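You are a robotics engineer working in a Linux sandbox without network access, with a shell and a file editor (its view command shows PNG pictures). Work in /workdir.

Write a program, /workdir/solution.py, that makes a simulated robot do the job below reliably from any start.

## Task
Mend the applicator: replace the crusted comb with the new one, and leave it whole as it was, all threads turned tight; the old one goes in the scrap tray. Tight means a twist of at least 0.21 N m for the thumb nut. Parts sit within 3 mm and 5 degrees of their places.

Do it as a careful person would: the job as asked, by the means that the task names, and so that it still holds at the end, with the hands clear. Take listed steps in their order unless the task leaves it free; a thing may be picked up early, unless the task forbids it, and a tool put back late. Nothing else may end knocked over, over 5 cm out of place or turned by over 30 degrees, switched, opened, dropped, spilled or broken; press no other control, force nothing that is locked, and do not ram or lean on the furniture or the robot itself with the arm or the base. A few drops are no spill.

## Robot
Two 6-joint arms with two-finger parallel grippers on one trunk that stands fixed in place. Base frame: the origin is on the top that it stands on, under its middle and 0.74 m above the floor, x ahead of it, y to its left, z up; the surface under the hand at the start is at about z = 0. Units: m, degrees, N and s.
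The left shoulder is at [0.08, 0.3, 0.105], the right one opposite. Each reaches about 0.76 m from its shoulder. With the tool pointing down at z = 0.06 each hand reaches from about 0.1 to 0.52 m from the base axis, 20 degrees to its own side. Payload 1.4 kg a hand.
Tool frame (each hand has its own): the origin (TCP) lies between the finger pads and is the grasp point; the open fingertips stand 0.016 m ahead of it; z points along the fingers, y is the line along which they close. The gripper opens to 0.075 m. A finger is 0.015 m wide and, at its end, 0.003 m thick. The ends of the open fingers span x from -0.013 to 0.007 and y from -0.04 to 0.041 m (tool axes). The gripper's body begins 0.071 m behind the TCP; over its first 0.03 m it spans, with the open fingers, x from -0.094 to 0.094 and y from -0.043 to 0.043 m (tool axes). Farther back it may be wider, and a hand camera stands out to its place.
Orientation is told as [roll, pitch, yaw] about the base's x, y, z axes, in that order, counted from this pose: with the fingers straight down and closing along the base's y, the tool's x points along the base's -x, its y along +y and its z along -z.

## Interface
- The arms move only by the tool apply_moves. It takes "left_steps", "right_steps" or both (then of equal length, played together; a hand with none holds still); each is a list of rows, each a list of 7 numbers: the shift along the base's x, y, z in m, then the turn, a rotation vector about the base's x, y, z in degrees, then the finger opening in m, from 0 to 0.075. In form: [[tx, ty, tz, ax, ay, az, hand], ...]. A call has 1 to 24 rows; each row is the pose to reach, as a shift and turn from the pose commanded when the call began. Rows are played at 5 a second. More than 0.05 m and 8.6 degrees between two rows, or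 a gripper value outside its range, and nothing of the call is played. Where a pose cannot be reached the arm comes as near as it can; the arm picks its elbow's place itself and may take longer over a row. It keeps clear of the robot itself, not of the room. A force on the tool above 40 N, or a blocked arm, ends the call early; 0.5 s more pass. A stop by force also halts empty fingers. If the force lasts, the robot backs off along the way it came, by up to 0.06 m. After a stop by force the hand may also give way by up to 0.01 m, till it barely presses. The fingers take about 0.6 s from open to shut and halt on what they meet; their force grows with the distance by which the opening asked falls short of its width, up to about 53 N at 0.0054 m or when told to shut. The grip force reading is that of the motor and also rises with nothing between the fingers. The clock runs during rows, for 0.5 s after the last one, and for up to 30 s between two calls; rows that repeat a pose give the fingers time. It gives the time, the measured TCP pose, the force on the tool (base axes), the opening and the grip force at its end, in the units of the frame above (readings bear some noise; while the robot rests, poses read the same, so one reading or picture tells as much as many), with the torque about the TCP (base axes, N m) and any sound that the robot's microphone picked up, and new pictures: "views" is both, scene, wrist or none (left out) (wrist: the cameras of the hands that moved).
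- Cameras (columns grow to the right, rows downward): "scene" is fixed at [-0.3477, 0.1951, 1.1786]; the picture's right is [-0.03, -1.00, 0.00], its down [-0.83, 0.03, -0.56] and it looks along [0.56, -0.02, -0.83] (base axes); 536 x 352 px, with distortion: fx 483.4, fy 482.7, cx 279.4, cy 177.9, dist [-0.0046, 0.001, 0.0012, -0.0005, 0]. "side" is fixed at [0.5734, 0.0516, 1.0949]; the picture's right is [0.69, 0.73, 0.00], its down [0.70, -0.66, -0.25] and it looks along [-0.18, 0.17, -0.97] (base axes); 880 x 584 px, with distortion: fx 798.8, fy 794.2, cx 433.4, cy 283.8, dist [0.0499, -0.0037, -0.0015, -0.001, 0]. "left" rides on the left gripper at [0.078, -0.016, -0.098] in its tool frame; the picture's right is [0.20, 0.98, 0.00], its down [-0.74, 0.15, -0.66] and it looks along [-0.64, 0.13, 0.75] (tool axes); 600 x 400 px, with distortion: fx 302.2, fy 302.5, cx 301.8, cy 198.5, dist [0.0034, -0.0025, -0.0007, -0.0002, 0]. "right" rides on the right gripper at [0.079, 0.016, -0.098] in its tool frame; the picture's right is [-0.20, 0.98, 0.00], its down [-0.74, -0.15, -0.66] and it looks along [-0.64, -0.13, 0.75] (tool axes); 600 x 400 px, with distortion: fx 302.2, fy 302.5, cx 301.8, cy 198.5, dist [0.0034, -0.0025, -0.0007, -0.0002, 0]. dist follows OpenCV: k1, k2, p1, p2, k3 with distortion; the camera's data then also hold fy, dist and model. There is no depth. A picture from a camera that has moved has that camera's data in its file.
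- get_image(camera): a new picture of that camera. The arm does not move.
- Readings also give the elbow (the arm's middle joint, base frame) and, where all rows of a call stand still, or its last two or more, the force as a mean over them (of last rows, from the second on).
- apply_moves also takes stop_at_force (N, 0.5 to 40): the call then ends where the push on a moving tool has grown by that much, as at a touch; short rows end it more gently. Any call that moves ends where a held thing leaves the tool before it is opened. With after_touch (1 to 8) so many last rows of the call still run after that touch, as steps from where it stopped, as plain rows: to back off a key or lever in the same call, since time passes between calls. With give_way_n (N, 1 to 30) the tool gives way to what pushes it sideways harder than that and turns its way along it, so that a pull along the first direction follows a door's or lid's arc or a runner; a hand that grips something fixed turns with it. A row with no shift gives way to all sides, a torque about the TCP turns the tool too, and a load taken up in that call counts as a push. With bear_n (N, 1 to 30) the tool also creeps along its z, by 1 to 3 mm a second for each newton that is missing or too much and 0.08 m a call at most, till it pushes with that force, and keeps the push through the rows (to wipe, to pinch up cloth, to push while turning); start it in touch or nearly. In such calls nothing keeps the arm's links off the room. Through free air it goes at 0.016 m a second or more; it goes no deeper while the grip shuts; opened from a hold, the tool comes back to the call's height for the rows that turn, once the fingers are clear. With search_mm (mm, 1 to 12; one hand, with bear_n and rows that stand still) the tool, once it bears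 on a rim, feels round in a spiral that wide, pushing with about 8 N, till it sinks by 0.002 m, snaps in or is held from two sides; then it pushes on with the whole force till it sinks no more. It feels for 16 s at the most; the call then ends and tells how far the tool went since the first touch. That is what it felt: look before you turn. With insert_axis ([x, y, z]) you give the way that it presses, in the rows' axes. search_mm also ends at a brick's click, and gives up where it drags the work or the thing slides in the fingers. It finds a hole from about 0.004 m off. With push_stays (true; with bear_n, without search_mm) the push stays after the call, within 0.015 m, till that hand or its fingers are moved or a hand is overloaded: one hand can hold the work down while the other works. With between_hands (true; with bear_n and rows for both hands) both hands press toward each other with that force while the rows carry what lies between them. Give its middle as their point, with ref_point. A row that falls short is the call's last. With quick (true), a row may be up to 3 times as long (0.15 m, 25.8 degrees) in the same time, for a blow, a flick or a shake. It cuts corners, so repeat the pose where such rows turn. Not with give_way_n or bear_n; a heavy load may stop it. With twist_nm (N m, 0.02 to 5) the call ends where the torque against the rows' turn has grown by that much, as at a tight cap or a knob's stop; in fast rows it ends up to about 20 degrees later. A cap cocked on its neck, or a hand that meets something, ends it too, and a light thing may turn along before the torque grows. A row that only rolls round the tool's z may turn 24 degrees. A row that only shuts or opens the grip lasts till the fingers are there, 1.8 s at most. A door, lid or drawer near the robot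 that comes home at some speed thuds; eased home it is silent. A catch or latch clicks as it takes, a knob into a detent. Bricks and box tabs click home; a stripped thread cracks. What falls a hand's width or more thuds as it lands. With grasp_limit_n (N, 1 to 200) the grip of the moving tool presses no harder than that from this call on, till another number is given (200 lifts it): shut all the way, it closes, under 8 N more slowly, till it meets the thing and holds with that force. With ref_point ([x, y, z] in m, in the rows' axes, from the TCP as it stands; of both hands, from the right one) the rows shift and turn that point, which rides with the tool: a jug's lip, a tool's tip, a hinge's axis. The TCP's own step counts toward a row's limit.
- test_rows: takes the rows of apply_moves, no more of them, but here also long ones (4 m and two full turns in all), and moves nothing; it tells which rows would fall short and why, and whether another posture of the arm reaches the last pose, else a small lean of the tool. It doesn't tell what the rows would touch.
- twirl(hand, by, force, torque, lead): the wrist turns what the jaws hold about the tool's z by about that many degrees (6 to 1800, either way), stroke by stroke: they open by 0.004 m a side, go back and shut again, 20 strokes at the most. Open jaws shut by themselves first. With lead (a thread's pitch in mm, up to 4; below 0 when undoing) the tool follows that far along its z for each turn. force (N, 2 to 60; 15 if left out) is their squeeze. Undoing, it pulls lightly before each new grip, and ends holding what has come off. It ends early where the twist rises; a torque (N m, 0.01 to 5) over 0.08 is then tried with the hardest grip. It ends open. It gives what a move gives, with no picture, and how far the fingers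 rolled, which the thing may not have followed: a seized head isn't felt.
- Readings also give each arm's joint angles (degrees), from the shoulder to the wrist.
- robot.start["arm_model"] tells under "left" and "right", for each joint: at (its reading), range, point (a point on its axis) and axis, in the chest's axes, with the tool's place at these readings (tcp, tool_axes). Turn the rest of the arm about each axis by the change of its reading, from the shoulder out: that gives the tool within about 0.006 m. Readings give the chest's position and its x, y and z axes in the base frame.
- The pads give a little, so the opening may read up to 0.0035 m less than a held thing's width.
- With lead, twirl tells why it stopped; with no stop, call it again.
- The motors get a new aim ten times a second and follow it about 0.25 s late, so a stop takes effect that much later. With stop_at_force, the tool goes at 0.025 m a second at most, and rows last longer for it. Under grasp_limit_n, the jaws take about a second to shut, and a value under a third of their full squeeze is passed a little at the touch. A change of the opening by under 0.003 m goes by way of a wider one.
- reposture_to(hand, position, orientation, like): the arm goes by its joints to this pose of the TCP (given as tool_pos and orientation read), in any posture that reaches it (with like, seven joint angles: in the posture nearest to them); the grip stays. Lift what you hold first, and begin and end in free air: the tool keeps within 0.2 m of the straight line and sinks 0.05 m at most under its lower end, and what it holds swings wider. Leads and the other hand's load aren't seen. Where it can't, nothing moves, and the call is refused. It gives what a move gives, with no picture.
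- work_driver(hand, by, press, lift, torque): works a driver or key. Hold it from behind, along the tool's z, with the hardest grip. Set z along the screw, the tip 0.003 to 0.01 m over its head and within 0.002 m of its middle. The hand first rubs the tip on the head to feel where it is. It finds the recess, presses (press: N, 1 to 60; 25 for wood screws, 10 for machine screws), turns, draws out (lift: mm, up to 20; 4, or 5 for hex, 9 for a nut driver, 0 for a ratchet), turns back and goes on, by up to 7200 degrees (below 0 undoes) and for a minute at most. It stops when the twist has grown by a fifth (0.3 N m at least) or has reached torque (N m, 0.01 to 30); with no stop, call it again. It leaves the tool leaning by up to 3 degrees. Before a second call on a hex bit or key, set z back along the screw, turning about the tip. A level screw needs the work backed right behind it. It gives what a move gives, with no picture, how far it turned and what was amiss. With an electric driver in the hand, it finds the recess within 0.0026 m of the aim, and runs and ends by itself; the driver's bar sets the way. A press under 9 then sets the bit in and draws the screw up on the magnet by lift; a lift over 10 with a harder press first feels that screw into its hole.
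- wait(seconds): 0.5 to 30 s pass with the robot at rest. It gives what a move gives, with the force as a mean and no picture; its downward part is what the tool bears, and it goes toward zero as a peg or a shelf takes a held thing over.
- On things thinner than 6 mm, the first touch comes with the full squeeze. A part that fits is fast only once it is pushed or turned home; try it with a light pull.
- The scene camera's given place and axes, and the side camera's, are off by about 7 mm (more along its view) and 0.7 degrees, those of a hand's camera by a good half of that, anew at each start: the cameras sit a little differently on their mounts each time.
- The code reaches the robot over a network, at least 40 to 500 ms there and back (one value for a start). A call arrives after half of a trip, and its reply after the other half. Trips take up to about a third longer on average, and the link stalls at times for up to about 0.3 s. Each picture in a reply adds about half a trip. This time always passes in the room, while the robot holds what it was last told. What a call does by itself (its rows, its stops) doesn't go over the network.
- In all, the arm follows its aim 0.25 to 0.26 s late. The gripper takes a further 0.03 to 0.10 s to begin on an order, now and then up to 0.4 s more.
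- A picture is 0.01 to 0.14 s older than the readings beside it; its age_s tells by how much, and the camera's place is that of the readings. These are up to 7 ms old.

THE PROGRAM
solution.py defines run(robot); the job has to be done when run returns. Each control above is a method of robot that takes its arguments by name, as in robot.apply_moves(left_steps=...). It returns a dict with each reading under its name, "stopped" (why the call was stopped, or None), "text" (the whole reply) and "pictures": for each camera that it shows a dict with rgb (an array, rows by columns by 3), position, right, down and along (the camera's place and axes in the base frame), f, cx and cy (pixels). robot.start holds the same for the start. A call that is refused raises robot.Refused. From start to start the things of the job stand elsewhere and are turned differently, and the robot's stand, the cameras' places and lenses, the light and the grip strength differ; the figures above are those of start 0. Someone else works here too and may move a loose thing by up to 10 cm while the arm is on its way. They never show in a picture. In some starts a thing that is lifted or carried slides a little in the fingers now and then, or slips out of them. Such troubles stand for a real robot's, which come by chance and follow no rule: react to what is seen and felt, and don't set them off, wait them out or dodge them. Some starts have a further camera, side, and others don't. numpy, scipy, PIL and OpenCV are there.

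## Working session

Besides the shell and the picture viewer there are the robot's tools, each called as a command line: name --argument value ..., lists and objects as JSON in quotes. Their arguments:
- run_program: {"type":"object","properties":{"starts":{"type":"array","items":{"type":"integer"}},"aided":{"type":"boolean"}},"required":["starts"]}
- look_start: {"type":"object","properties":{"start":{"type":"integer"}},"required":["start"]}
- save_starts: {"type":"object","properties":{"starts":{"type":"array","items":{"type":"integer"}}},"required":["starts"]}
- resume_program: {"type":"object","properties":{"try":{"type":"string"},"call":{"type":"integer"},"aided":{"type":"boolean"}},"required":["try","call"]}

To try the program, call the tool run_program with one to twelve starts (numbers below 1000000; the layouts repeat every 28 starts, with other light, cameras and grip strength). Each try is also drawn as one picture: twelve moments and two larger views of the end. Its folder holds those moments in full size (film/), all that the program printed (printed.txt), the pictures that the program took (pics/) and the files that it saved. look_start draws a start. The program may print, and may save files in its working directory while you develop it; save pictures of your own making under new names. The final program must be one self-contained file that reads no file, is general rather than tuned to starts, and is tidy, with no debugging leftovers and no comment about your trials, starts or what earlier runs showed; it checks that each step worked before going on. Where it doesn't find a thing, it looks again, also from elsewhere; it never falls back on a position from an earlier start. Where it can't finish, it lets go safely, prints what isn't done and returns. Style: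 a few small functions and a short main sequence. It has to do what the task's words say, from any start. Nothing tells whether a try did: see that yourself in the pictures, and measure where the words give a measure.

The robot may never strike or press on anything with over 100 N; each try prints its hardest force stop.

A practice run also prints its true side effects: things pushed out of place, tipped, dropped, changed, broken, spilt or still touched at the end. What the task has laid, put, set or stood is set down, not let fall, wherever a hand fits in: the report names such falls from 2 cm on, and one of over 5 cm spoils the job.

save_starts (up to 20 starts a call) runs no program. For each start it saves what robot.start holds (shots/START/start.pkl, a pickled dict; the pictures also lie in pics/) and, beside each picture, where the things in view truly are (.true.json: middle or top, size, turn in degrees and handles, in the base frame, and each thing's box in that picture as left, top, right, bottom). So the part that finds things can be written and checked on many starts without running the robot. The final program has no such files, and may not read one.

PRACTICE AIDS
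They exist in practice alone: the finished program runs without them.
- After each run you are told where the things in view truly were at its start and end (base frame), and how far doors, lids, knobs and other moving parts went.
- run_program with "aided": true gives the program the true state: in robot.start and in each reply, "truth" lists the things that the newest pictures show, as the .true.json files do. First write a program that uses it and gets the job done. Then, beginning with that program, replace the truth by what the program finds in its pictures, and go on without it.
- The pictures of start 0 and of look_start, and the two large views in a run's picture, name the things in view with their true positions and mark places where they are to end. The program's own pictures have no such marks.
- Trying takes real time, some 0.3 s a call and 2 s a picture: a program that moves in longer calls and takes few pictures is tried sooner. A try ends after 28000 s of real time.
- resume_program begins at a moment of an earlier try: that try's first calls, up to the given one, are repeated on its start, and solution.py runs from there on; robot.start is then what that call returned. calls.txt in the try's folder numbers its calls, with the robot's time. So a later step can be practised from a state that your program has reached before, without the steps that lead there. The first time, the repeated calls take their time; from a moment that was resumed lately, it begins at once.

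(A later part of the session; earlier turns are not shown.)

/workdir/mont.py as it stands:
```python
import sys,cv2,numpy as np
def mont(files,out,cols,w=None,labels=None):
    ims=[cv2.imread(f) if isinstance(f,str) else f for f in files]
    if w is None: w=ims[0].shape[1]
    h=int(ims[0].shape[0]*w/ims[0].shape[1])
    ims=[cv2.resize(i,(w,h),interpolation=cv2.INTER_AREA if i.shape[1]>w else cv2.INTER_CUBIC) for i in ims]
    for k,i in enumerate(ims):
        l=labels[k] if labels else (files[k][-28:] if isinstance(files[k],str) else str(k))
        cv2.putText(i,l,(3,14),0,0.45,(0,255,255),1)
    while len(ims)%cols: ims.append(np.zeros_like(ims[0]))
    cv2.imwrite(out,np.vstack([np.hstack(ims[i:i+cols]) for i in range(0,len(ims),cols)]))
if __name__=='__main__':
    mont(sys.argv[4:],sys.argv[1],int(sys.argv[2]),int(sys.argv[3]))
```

run_program --starts '[0,2,3,8,10,15,17,20,21,24,26,14]'

```text
start 0: the program ran to its end; ended at 20 s after 10 calls; force stops 0; side effects: none; picture: runs/011_start0/film.png
truly, at the start (base frame, m): new comb middle [0.201, -0.023, 0.011], turned -119.0 degrees; clamp bar middle [0.403, 0.163, 0.066], turned -135.0 degrees; thumb nut middle [0.453, 0.212, 0.081], turned -135.0 degrees; thumb nut middle [0.354, 0.113, 0.081], turned -135.0 degrees; crusted comb middle [0.399, 0.167, 0.066], turned -135.0 degrees; comb scrap top [0.619, 0.4, 0.004], turned -135.0 degrees; duct tape middle [0.297, -0.438, 0.024], turned -135.0 degrees; applicator leaflet middle [0.527, -0.087, 0.133], turned -144.0 degrees; scrap tray middle [0.619, 0.4, 0.015], turned -135.0 degrees
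truly, at the end (base frame, m): new comb middle [0.201, -0.023, 0.011], turned -119.0 degrees; clamp bar middle [0.403, 0.163, 0.066], turned -135.0 degrees; thumb nut middle [0.453, 0.212, 0.081], turned -135.0 degrees; thumb nut middle [0.354, 0.113, 0.081], turned -135.0 degrees; crusted comb middle [0.399, 0.167, 0.066], turned -135.0 degrees; comb scrap top [0.619, 0.4, 0.004], turned -135.0 degrees; duct tape middle [0.297, -0.438, 0.024], turned -135.0 degrees; applicator leaflet middle [0.527, -0.087, 0.133], turned -144.0 degrees
applicator [405.6 161.6   0. ] -132.8; new comb [211.4 -23.3   0. ] -116.9; scrap tray [624.8 400.8  -0. ] 47.2; leaflet [534.5 -82.7   0. ] -143.7;

start 2: the program ran to its end; ended at 22 s after 10 calls; force stops 0; side effects: none; picture: runs/011_start2/film.png
truly, at the start (base frame, m): new comb middle [0.321, -0.213, 0.011], turned 116.0 degrees; clamp bar middle [0.32, 0.2, 0.066], turned -90.0 degrees; thumb nut middle [0.32, 0.27, 0.081], turned -90.0 degrees; thumb nut middle [0.32, 0.13, 0.081], turned -90.0 degrees; crusted comb middle [0.314, 0.2, 0.066], turned -90.0 degrees; comb scrap top [0.305, 0.52, 0.004], turned -90.0 degrees; applicator leaflet middle [0.625, 0.254, 0.133], turned -90.0 degrees; scrap tray middle [0.305, 0.52, 0.015], turned -90.0 degrees; duct tape middle [0.67, -0.3, 0.024], turned -90.0 degrees
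truly, at the end (base frame, m): new comb middle [0.321, -0.213, 0.011], turned 116.0 degrees; clamp bar middle [0.32, 0.2, 0.066], turned -90.0 degrees; thumb nut middle [0.32, 0.27, 0.081], turned -90.0 degrees; thumb nut middle [0.32, 0.13, 0.081], turned -90.0 degrees; crusted comb middle [0.314, 0.2, 0.066], turned -90.0 degrees; comb scrap top [0.305, 0.52, 0.004], turned -90.0 degrees; duct tape middle [0.67, -0.3, 0.024], turned -90.0 degrees
applicator [323.3 200.2   0. ] -94.0; new comb [ 308.4 -229.9    0. ] 112.8; scrap tray [311.2 530.8  -0. ] -94.4; leaflet [628.8 250.8   0. ] -90.3;

start 3: the program ran to its end; ended at 23 s after 10 calls; force stops 0; side effects: none; picture: runs/011_start3/film.png
truly, at the start (base frame, m): new comb middle [0.188, -0.15, 0.011], turned -37.0 degrees; clamp bar middle [0.297, 0.057, 0.066], turned -135.0 degrees; thumb nut middle [0.346, 0.106, 0.081], turned -135.0 degrees; thumb nut middle [0.247, 0.007, 0.081], turned -135.0 degrees; crusted comb middle [0.293, 0.061, 0.066], turned -135.0 degrees; comb scrap top [0.513, 0.293, 0.004], turned -135.0 degrees; scrap tray middle [0.513, 0.293, 0.015], turned -135.0 degrees; applicator leaflet middle [0.539, -0.172, 0.133], turned -132.0 degrees; duct tape middle [0.191, -0.544, 0.024], turned -135.0 degrees
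truly, at the end (base frame, m): new comb middle [0.188, -0.15, 0.011], turned -37.0 degrees; clamp bar middle [0.297, 0.057, 0.066], turned -135.0 degrees; thumb nut middle [0.346, 0.106, 0.081], turned -135.0 degrees; thumb nut middle [0.247, 0.007, 0.081], turned -135.0 degrees; crusted comb middle [0.293, 0.061, 0.066], turned -135.0 degrees; comb scrap top [0.513, 0.293, 0.004], turned -135.0 degrees; applicator leaflet middle [0.539, -0.172, 0.133], turned -132.0 degrees; duct tape middle [0.191, -0.544, 0.024], turned -135.0 degrees
applicator [298.1  53.1   0. ] -135.5; new comb [ 191.8 -150.8    0. ] -37.6; scrap tray [514.9 285.   -0. ] -135.5; leaflet [ 546.3 -177.9    0. ] -132.6;

start 8: the program ran to its end; ended at 22 s after 10 calls; force stops 0; side effects: none; picture: runs/011_start8/film.png
truly, at the start (base frame, m): new comb middle [0.231, 0.019, 0.011], turned -22.0 degrees; clamp bar middle [0.27, 0.25, 0.066], turned -90.0 degrees; thumb nut middle [0.27, 0.32, 0.081], turned -90.0 degrees; thumb nut middle [0.27, 0.18, 0.081], turned -90.0 degrees; crusted comb middle [0.264, 0.25, 0.066], turned -90.0 degrees; comb scrap top [0.255, 0.57, 0.004], turned -90.0 degrees; applicator leaflet middle [0.564, 0.244, 0.133], turned -95.0 degrees; duct tape middle [0.62, -0.25, 0.024], turned -90.0 degrees; scrap tray middle [0.255, 0.57, 0.015], turned -90.0 degrees
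truly, at the end (base frame, m): new comb middle [0.231, 0.019, 0.011], turned -22.0 degrees; clamp bar middle [0.27, 0.25, 0.066], turned -90.0 degrees; thumb nut middle [0.27, 0.32, 0.081], turned -90.0 degrees; thumb nut middle [0.27, 0.18, 0.081], turned -90.0 degrees; crusted comb middle [0.264, 0.25, 0.066], turned -90.0 degrees; comb scrap top [0.255, 0.57, 0.004], turned -90.0 degrees; duct tape middle [0.62, -0.25, 0.024], turned -90.0 degrees; applicator leaflet middle [0.564, 0.244, 0.133], turned -95.0 degrees
applicator [272.  247.8   0. ] -91.6; new comb [239.5  18.8   0. ] -23.9; scrap tray [250.7 570.7  -0. ] 88.6; leaflet [563.7 245.9   0. ] -94.5;

start 10: the program ran to its end; ended at 21 s after 10 calls; force stops 0; side effects: none; picture: runs/011_start10/film.png
truly, at the start (base frame, m): new comb middle [0.172, 0.17, 0.011], turned 70.0 degrees; clamp bar middle [0.368, 0.127, 0.066], turned -135.0 degrees; thumb nut middle [0.417, 0.177, 0.081], turned -135.0 degrees; thumb nut middle [0.318, 0.078, 0.081], turned -135.0 degrees; crusted comb middle [0.363, 0.132, 0.066], turned -135.0 degrees; comb scrap top [0.583, 0.364, 0.004], turned -135.0 degrees; duct tape middle [0.262, -0.474, 0.024], turned -135.0 degrees; scrap tray middle [0.583, 0.364, 0.015], turned -135.0 degrees; applicator leaflet middle [0.527, -0.132, 0.133], turned -135.0 degrees
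truly, at the end (base frame, m): new comb middle [0.172, 0.17, 0.011], turned 70.0 degrees; clamp bar middle [0.368, 0.127, 0.066], turned -135.0 degrees; thumb nut middle [0.417, 0.177, 0.081], turned -135.0 degrees; thumb nut middle [0.318, 0.078, 0.081], turned -135.0 degrees; crusted comb middle [0.363, 0.132, 0.066], turned -135.0 degrees; comb scrap top [0.583, 0.364, 0.004], turned -135.0 degrees; duct tape middle [0.262, -0.474, 0.024], turned -135.0 degrees; applicator leaflet middle [0.527, -0.132, 0.133], turned -135.0 degrees
applicator [366.2 127.6   0. ] -132.9; new comb [165.4 173.4   0. ] 72.2; scrap tray [585.5 365.4  -0. ] 46.8; leaflet [ 515.9 -125.     0. ] -134.9;

start 15: the program ran to its end; ended at 21 s after 10 calls; force stops 0; side effects: none; picture: runs/011_start15/film.png
truly, at the start (base frame, m): new comb middle [0.279, 0.329, 0.011], turned -143.0 degrees; clamp bar middle [0.368, 0.127, 0.066], turned -135.0 degrees; thumb nut middle [0.417, 0.177, 0.081], turned -135.0 degrees; thumb nut middle [0.318, 0.078, 0.081], turned -135.0 degrees; crusted comb middle [0.363, 0.132, 0.066], turned -135.0 degrees; comb scrap top [0.583, 0.364, 0.004], turned -135.0 degrees; duct tape middle [0.262, -0.474, 0.024], turned -135.0 degrees; scrap tray middle [0.583, 0.364, 0.015], turned -135.0 degrees; applicator leaflet middle [0.519, -0.155, 0.133], turned -138.0 degrees
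truly, at the end (base frame, m): new comb middle [0.279, 0.329, 0.011], turned -143.0 degrees; clamp bar middle [0.368, 0.127, 0.066], turned -135.0 degrees; thumb nut middle [0.417, 0.177, 0.081], turned -135.0 degrees; thumb nut middle [0.318, 0.078, 0.081], turned -135.0 degrees; crusted comb middle [0.363, 0.132, 0.066], turned -135.0 degrees; comb scrap top [0.583, 0.364, 0.004], turned -135.0 degrees; duct tape middle [0.262, -0.474, 0.024], turned -135.0 degrees; applicator leaflet middle [0.519, -0.155, 0.133], turned -138.0 degrees; scrap tray middle [0.583, 0.364, 0.015], turned -135.0 degrees
applicator [369.8 124.6   0. ] -132.1; new comb [286.7 326.3   0. ] -140.3; scrap tray [589.5 366.   -0. ] -132.3; leaflet [ 520.6 -157.5    0. ] -137.1;

start 17: the program ran to its end; ended at 28 s after 12 calls; force stops 0; side effects: none; picture: runs/011_start17/film.png
truly, at the start (base frame, m): new comb middle [0.131, -0.044, 0.011], turned -128.0 degrees; clamp bar middle [0.368, 0.127, 0.066], turned -135.0 degrees; thumb nut middle [0.417, 0.177, 0.081], turned -135.0 degrees; thumb nut middle [0.318, 0.078, 0.081], turned -135.0 degrees; crusted comb middle [0.363, 0.132, 0.066], turned -135.0 degrees; comb scrap top [0.583, 0.364, 0.004], turned -135.0 degrees; scrap tray middle [0.583, 0.364, 0.015], turned -135.0 degrees; duct tape middle [0.262, -0.474, 0.024], turned -135.0 degrees; applicator leaflet middle [0.56, -0.017, 0.133], turned -132.0 degrees
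truly, at the end (base frame, m): new comb middle [0.131, -0.044, 0.011], turned -128.0 degrees; clamp bar middle [0.368, 0.127, 0.066], turned -135.0 degrees; thumb nut middle [0.417, 0.177, 0.081], turned -135.0 degrees; thumb nut middle [0.318, 0.078, 0.081], turned -135.0 degrees; crusted comb middle [0.363, 0.132, 0.066], turned -135.0 degrees; comb scrap top [0.583, 0.364, 0.004], turned -135.0 degrees; duct tape middle [0.262, -0.474, 0.024], turned -135.0 degrees; applicator leaflet middle [0.56, -0.017, 0.133], turned -132.0 degrees
applicator [366.3 126.   -0. ] -132.7; new comb [136.7 -46.    0. ] -126.1; scrap tray [580.9 366.5   0. ] 47.2; leaflet [561.7 -20.9   0. ] -132.1;

start 20: the program ran to its end; ended at 23 s after 10 calls; force stops 0; side effects: none; picture: runs/011_start20/film.png
truly, at the start (base frame, m): new comb middle [0.197, -0.042, 0.011], turned 59.0 degrees; clamp bar middle [0.27, 0.25, 0.066], turned -90.0 degrees; thumb nut middle [0.27, 0.32, 0.081], turned -90.0 degrees; thumb nut middle [0.27, 0.18, 0.081], turned -90.0 degrees; crusted comb middle [0.264, 0.25, 0.066], turned -90.0 degrees; comb scrap top [0.255, 0.57, 0.004], turned -90.0 degrees; applicator leaflet middle [0.484, 0.273, 0.133], turned -88.0 degrees; duct tape middle [0.62, -0.25, 0.024], turned -90.0 degrees; scrap tray middle [0.255, 0.57, 0.015], turned -90.0 degrees
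truly, at the end (base frame, m): new comb middle [0.197, -0.042, 0.011], turned 59.0 degrees; clamp bar middle [0.27, 0.25, 0.066], turned -90.0 degrees; thumb nut middle [0.27, 0.32, 0.081], turned -90.0 degrees; thumb nut middle [0.27, 0.18, 0.081], turned -90.0 degrees; crusted comb middle [0.264, 0.25, 0.066], turned -90.0 degrees; comb scrap top [0.255, 0.57, 0.004], turned -90.0 degrees; duct tape middle [0.62, -0.25, 0.024], turned -90.0 degrees; applicator leaflet middle [0.484, 0.273, 0.133], turned -88.0 degrees
applicator [272.6 247.1  -0. ] -87.4; new comb [191.9 -39.7   0. ] 61.3; scrap tray [260.2 572.4   0. ] -87.4; leaflet [482.2 268.4   0. ] -88.7;

start 21: the program ran to its end; ended at 21 s after 10 calls; force stops 0; side effects: none; picture: runs/011_start21/film.png
truly, at the start (base frame, m): new comb middle [0.363, -0.249, 0.011], turned 81.0 degrees; clamp bar middle [0.27, 0.15, 0.066], turned -90.0 degrees; thumb nut middle [0.27, 0.22, 0.081], turned -90.0 degrees; thumb nut middle [0.27, 0.08, 0.081], turned -90.0 degrees; crusted comb middle [0.264, 0.15, 0.066], turned -90.0 degrees; comb scrap top [0.255, 0.47, 0.004], turned -90.0 degrees; scrap tray middle [0.255, 0.47, 0.015], turned -90.0 degrees; duct tape middle [0.62, -0.35, 0.024], turned -90.0 degrees; applicator leaflet middle [0.556, 0.101, 0.133], turned -85.0 degrees; work gloves middle [0.609, 0.598, 0.013], turned -98.0 degrees
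truly, at the end (base frame, m): new comb middle [0.363, -0.249, 0.011], turned 81.0 degrees; clamp bar middle [0.27, 0.15, 0.066], turned -90.0 degrees; thumb nut middle [0.27, 0.22, 0.081], turned -90.0 degrees; thumb nut middle [0.27, 0.08, 0.081], turned -90.0 degrees; crusted comb middle [0.264, 0.15, 0.066], turned -90.0 degrees; duct tape middle [0.62, -0.35, 0.024], turned -90.0 degrees; applicator leaflet middle [0.556, 0.101, 0.133], turned -85.0 degrees
applicator [272.4 145.7  -0. ] -89.0; new comb [ 363.4 -251.6    0. ] 82.2; scrap tray [259.7 466.   -0. ] 91.2; leaflet [558.1 110.3   0. ] -84.1;

start 24: the program ran to its end; ended at 21 s after 10 calls; force stops 0; side effects: none; picture: runs/011_start24/film.png
truly, at the start (base frame, m): new comb middle [0.079, 0.109, 0.011], turned 123.0 degrees; clamp bar middle [0.297, 0.127, 0.066], turned -135.0 degrees; thumb nut middle [0.346, 0.177, 0.081], turned -135.0 degrees; thumb nut middle [0.247, 0.078, 0.081], turned -135.0 degrees; crusted comb middle [0.293, 0.132, 0.066], turned -135.0 degrees; comb scrap top [0.513, 0.364, 0.004], turned -135.0 degrees; scrap tray middle [0.513, 0.364, 0.015], turned -135.0 degrees; duct tape middle [0.191, -0.474, 0.024], turned -135.0 degrees; applicator leaflet middle [0.448, -0.072, 0.133], turned -116.0 degrees
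truly, at the end (base frame, m): new comb middle [0.079, 0.109, 0.011], turned 123.0 degrees; clamp bar middle [0.297, 0.127, 0.066], turned -135.0 degrees; thumb nut middle [0.346, 0.177, 0.081], turned -135.0 degrees; thumb nut middle [0.247, 0.078, 0.081], turned -135.0 degrees; crusted comb middle [0.293, 0.132, 0.066], turned -135.0 degrees; comb scrap top [0.513, 0.364, 0.004], turned -135.0 degrees; duct tape middle [0.191, -0.474, 0.024], turned -135.0 degrees; applicator leaflet middle [0.448, -0.072, 0.133], turned -116.0 degrees
applicator [302.2 118.1  -0. ] -136.3; new comb [72.  89.1  0. ] 121.5; scrap tray [527.2 362.3   0. ] 43.2; leaflet [460.4 -62.1   0. ] -117.3;

start 26: the program ran to its end; ended at 25 s after 10 calls; force stops 0; side effects: none; picture: runs/011_start26/film.png
truly, at the start (base frame, m): new comb middle [0.338, -0.26, 0.011], turned 86.0 degrees; clamp bar middle [0.27, 0.15, 0.066], turned -90.0 degrees; thumb nut middle [0.27, 0.22, 0.081], turned -90.0 degrees; thumb nut middle [0.27, 0.08, 0.081], turned -90.0 degrees; crusted comb middle [0.264, 0.15, 0.066], turned -90.0 degrees; comb scrap top [0.255, 0.47, 0.004], turned -90.0 degrees; applicator leaflet middle [0.549, 0.167, 0.133], turned -85.0 degrees; duct tape middle [0.62, -0.35, 0.024], turned -90.0 degrees; scrap tray middle [0.255, 0.47, 0.015], turned -90.0 degrees; work gloves middle [0.609, 0.598, 0.013], turned -98.0 degrees
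truly, at the end (base frame, m): new comb middle [0.338, -0.26, 0.011], turned 86.0 degrees; clamp bar middle [0.27, 0.15, 0.066], turned -90.0 degrees; thumb nut middle [0.27, 0.22, 0.081], turned -90.0 degrees; thumb nut middle [0.27, 0.08, 0.081], turned -90.0 degrees; crusted comb middle [0.264, 0.15, 0.066], turned -90.0 degrees; comb scrap top [0.255, 0.47, 0.004], turned -90.0 degrees; duct tape middle [0.62, -0.35, 0.024], turned -90.0 degrees; applicator leaflet middle [0.549, 0.167, 0.133], turned -85.0 degrees
applicator [268.5 144.6   0. ] -90.3; new comb [ 324.3 -267.3   -0. ] 85.8; scrap tray [261.3 479.7  -0. ] 89.8; leaflet [551.4 145.2   0. ] -85.1;

start 14: the program ran to its end; ended at 26 s after 10 calls; force stops 0; side effects: none; picture: runs/011_start14/film.png
truly, at the start (base frame, m): new comb middle [0.103, -0.112, 0.011], turned 61.0 degrees; clamp bar middle [0.332, 0.092, 0.066], turned -135.0 degrees; thumb nut middle [0.382, 0.141, 0.081], turned -135.0 degrees; thumb nut middle [0.283, 0.042, 0.081], turned -135.0 degrees; crusted comb middle [0.328, 0.096, 0.066], turned -135.0 degrees; comb scrap top [0.548, 0.329, 0.004], turned -135.0 degrees; scrap tray middle [0.548, 0.329, 0.015], turned -135.0 degrees; applicator leaflet middle [0.544, -0.083, 0.133], turned -141.0 degrees; duct tape middle [0.226, -0.509, 0.024], turned -135.0 degrees
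truly, at the end (base frame, m): new comb middle [0.103, -0.112, 0.011], turned 61.0 degrees; clamp bar middle [0.332, 0.092, 0.066], turned -135.0 degrees; thumb nut middle [0.382, 0.141, 0.081], turned -135.0 degrees; thumb nut middle [0.283, 0.042, 0.081], turned -135.0 degrees; crusted comb middle [0.328, 0.096, 0.066], turned -135.0 degrees; comb scrap top [0.548, 0.329, 0.004], turned -135.0 degrees; applicator leaflet middle [0.544, -0.083, 0.133], turned -141.0 degrees; duct tape middle [0.226, -0.509, 0.024], turned -135.0 degrees
applicator [331.7  91.7  -0. ] -133.8; new comb [  99.  -107.1    0. ] 62.1; scrap tray [547.  330.2   0. ] -134.0; leaflet [552.9 -81.5   0. ] -141.4;
```

```bash
cd /workdir; for d in runs/011_*; do echo -n "$d: "; grep fit $d/log.txt | sed -E 's/.*fit (.)[a-z ]+ [0-9] n ([0-9]+) merit (-?[0-9a-z]+) share ([0-9.]+).*/\1:\3,\4/' | tr '\n' ' '; echo; done; grep -v ' fit' runs/011_start17/log.txt | cut -c1-220; python3 mont.py tmp/m1.png 3 660 runs/011_start0/fit0{06,08,10}.jpg runs/011_start17/fit0{06,08,10}.jpg  runs/011_start26/fit0{06,08,10}.jpg
```

```text
runs/011_start0: f:90,0.83 f:110,0.94 f:94,0.84 f:85,0.79 s:180,0.58 s:179,0.58 s:179,0.58 f:107,0.91 a:78,0.39 a:251,0.67 a:252,0.67 f:90,0.82 n:181,0.77 n:-8,0.28 n:181,0.77 
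runs/011_start10: f:99,0.88 f:109,0.93 f:91,0.82 f:96,0.85 s:183,0.59 s:182,0.59 s:183,0.59 f:96,0.85 a:220,0.61 a:32,0.34 a:220,0.61 f:96,0.85 n:-6,0.29 n:207,0.78 n:207,0.78 
runs/011_start14: f:108,0.93 f:103,0.89 f:105,0.90 f:99,0.87 s:147,0.57 s:148,0.57 s:147,0.57 f:105,0.90 a:278,0.70 a:102,0.42 a:277,0.70 f:108,0.92 n:196,0.81 n:-18,0.25 n:195,0.81 
runs/011_start15: f:105,0.91 f:104,0.91 f:91,0.82 f:91,0.83 s:139,0.55 s:138,0.55 s:138,0.55 f:103,0.89 a:256,0.67 a:74,0.39 a:256,0.67 f:94,0.84 n:159,0.69 n:-5,0.29 n:159,0.69 
runs/011_start17: f:100,0.89 f:104,0.91 f:99,0.87 f:100,0.87 s:60,0.40 s:60,0.40 s:61,0.40 f:97,0.86 s:176,0.58 s:175,0.58 s:175,0.58 f:91,0.83 a:273,0.71 a:97,0.42 a:274,0.71 f:105,0.90 n:167,0.71 n:52,0.46 n:167,0.71 
runs/011_start2: f:106,0.92 f:108,0.93 f:94,0.84 f:103,0.89 s:147,0.58 s:144,0.57 s:143,0.57 f:105,0.90 a:249,0.68 a:58,0.37 a:249,0.69 f:106,0.91 n:207,0.78 n:-20,0.26 n:207,0.78 
runs/011_start20: f:92,0.83 f:95,0.85 f:100,0.87 f:102,0.89 s:177,0.62 s:177,0.61 s:177,0.62 f:102,0.89 a:284,0.69 a:100,0.41 a:284,0.69 f:99,0.87 n:-0,0.30 n:247,0.87 n:247,0.87 
runs/011_start21: f:105,0.92 f:99,0.90 f:107,0.92 f:109,0.93 s:146,0.59 s:137,0.57 s:125,0.55 f:104,0.90 a:308,0.70 a:99,0.41 a:307,0.69 f:100,0.88 n:-25,0.25 n:230,0.79 n:231,0.79 
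runs/011_start24: f:98,0.87 f:102,0.89 f:97,0.86 f:93,0.84 s:75,0.44 s:96,0.48 s:75,0.44 f:88,0.81 a:59,0.36 a:276,0.65 a:275,0.65 f:95,0.84 n:184,0.75 n:-14,0.27 n:183,0.75 
runs/011_start26: f:103,0.91 f:107,0.92 f:99,0.87 f:104,0.90 s:143,0.58 s:152,0.59 s:143,0.57 f:107,0.92 a:265,0.63 a:79,0.42 a:271,0.64 f:112,0.95 n:249,0.82 n:18,0.35 n:249,0.82 
runs/011_start3: f:104,0.90 f:98,0.87 f:104,0.90 f:100,0.87 s:138,0.55 s:138,0.55 s:137,0.55 f:109,0.92 a:268,0.70 a:100,0.42 a:268,0.70 f:106,0.91 n:231,0.81 n:-4,0.29 n:231,0.81 
runs/011_start8: f:89,0.83 f:100,0.88 f:108,0.92 f:105,0.90 s:153,0.58 s:143,0.57 s:156,0.59 f:100,0.88 a:210,0.64 a:62,0.38 a:233,0.67 f:102,0.89 n:10,0.33 n:226,0.80 n:225,0.80 
  1     3 l travel<surveys<survey 9 at [237.1 447.8 231.7] err [ 0.9 -0.   2.2  0.   0.  -0.1] F [3.1, 1.8, 3.6] Mz 0.06 w 74.9 0.1 j [ 87.5  92.4 -68.3]   {"left joints allow a turn about the tool's z of": [40.0, -200.0
  4     3 > find scrap tray
  5     9 l travel<find<f 9 at [431.1 343.4 135.5] err [ 0.3  1.8  0.5  0.3  0.1 -0.1] F [-7.9, 0.6, -4.1] Mz -0.07 w 74.9 0.1 j [87.4 90.3 14.3]   {"left joints allow a turn about the tool's z of": [140.0, -100.0]}
  5     9 > recognise scrap tray
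  7    14 l travel<find<f 10 at [436.6 344.6 172.2] err [ 0.1  0.6 -2.6 -0.1  0.5  0.5] F [4.5, 0.3, 1.9] Mz 0.05 w 74.9 0.0 j [ 87.2  90.6 -51.4]   {"left joints allow a turn about the tool's z of": [60.0, -10.0]}
  7    14 > recognise scrap tray
  8    14 > find applicator
  9    20 l travel<find<f 8 at [390.  135.7 137.2] err [-1.6  2.3  2.2 -0.5 -0.3 -0.1] F [1.3, -0.1, 1.3] Mz -0.05 w 74.9 0.0 j [ 86.4  91.4 -40.1]   {"left joints allow a turn about the tool's z of": [80.0, -30.0]}
  9    20 > recognise applicator
 10    20 > find new comb
 11    27 l travel<find<f 10 at [144.9  11.4 175.5] err [ 1.8  0.7  0.6 -0.  -0.2  0. ] F [1.6, -2.1, 0.7] Mz -0.08 w 74.9 0.0 j [87.1 90.8 23.5]   {"left joints allow a turn about the tool's z of": [150.0, -90.0]}
 11    27 > recognise new comb
```

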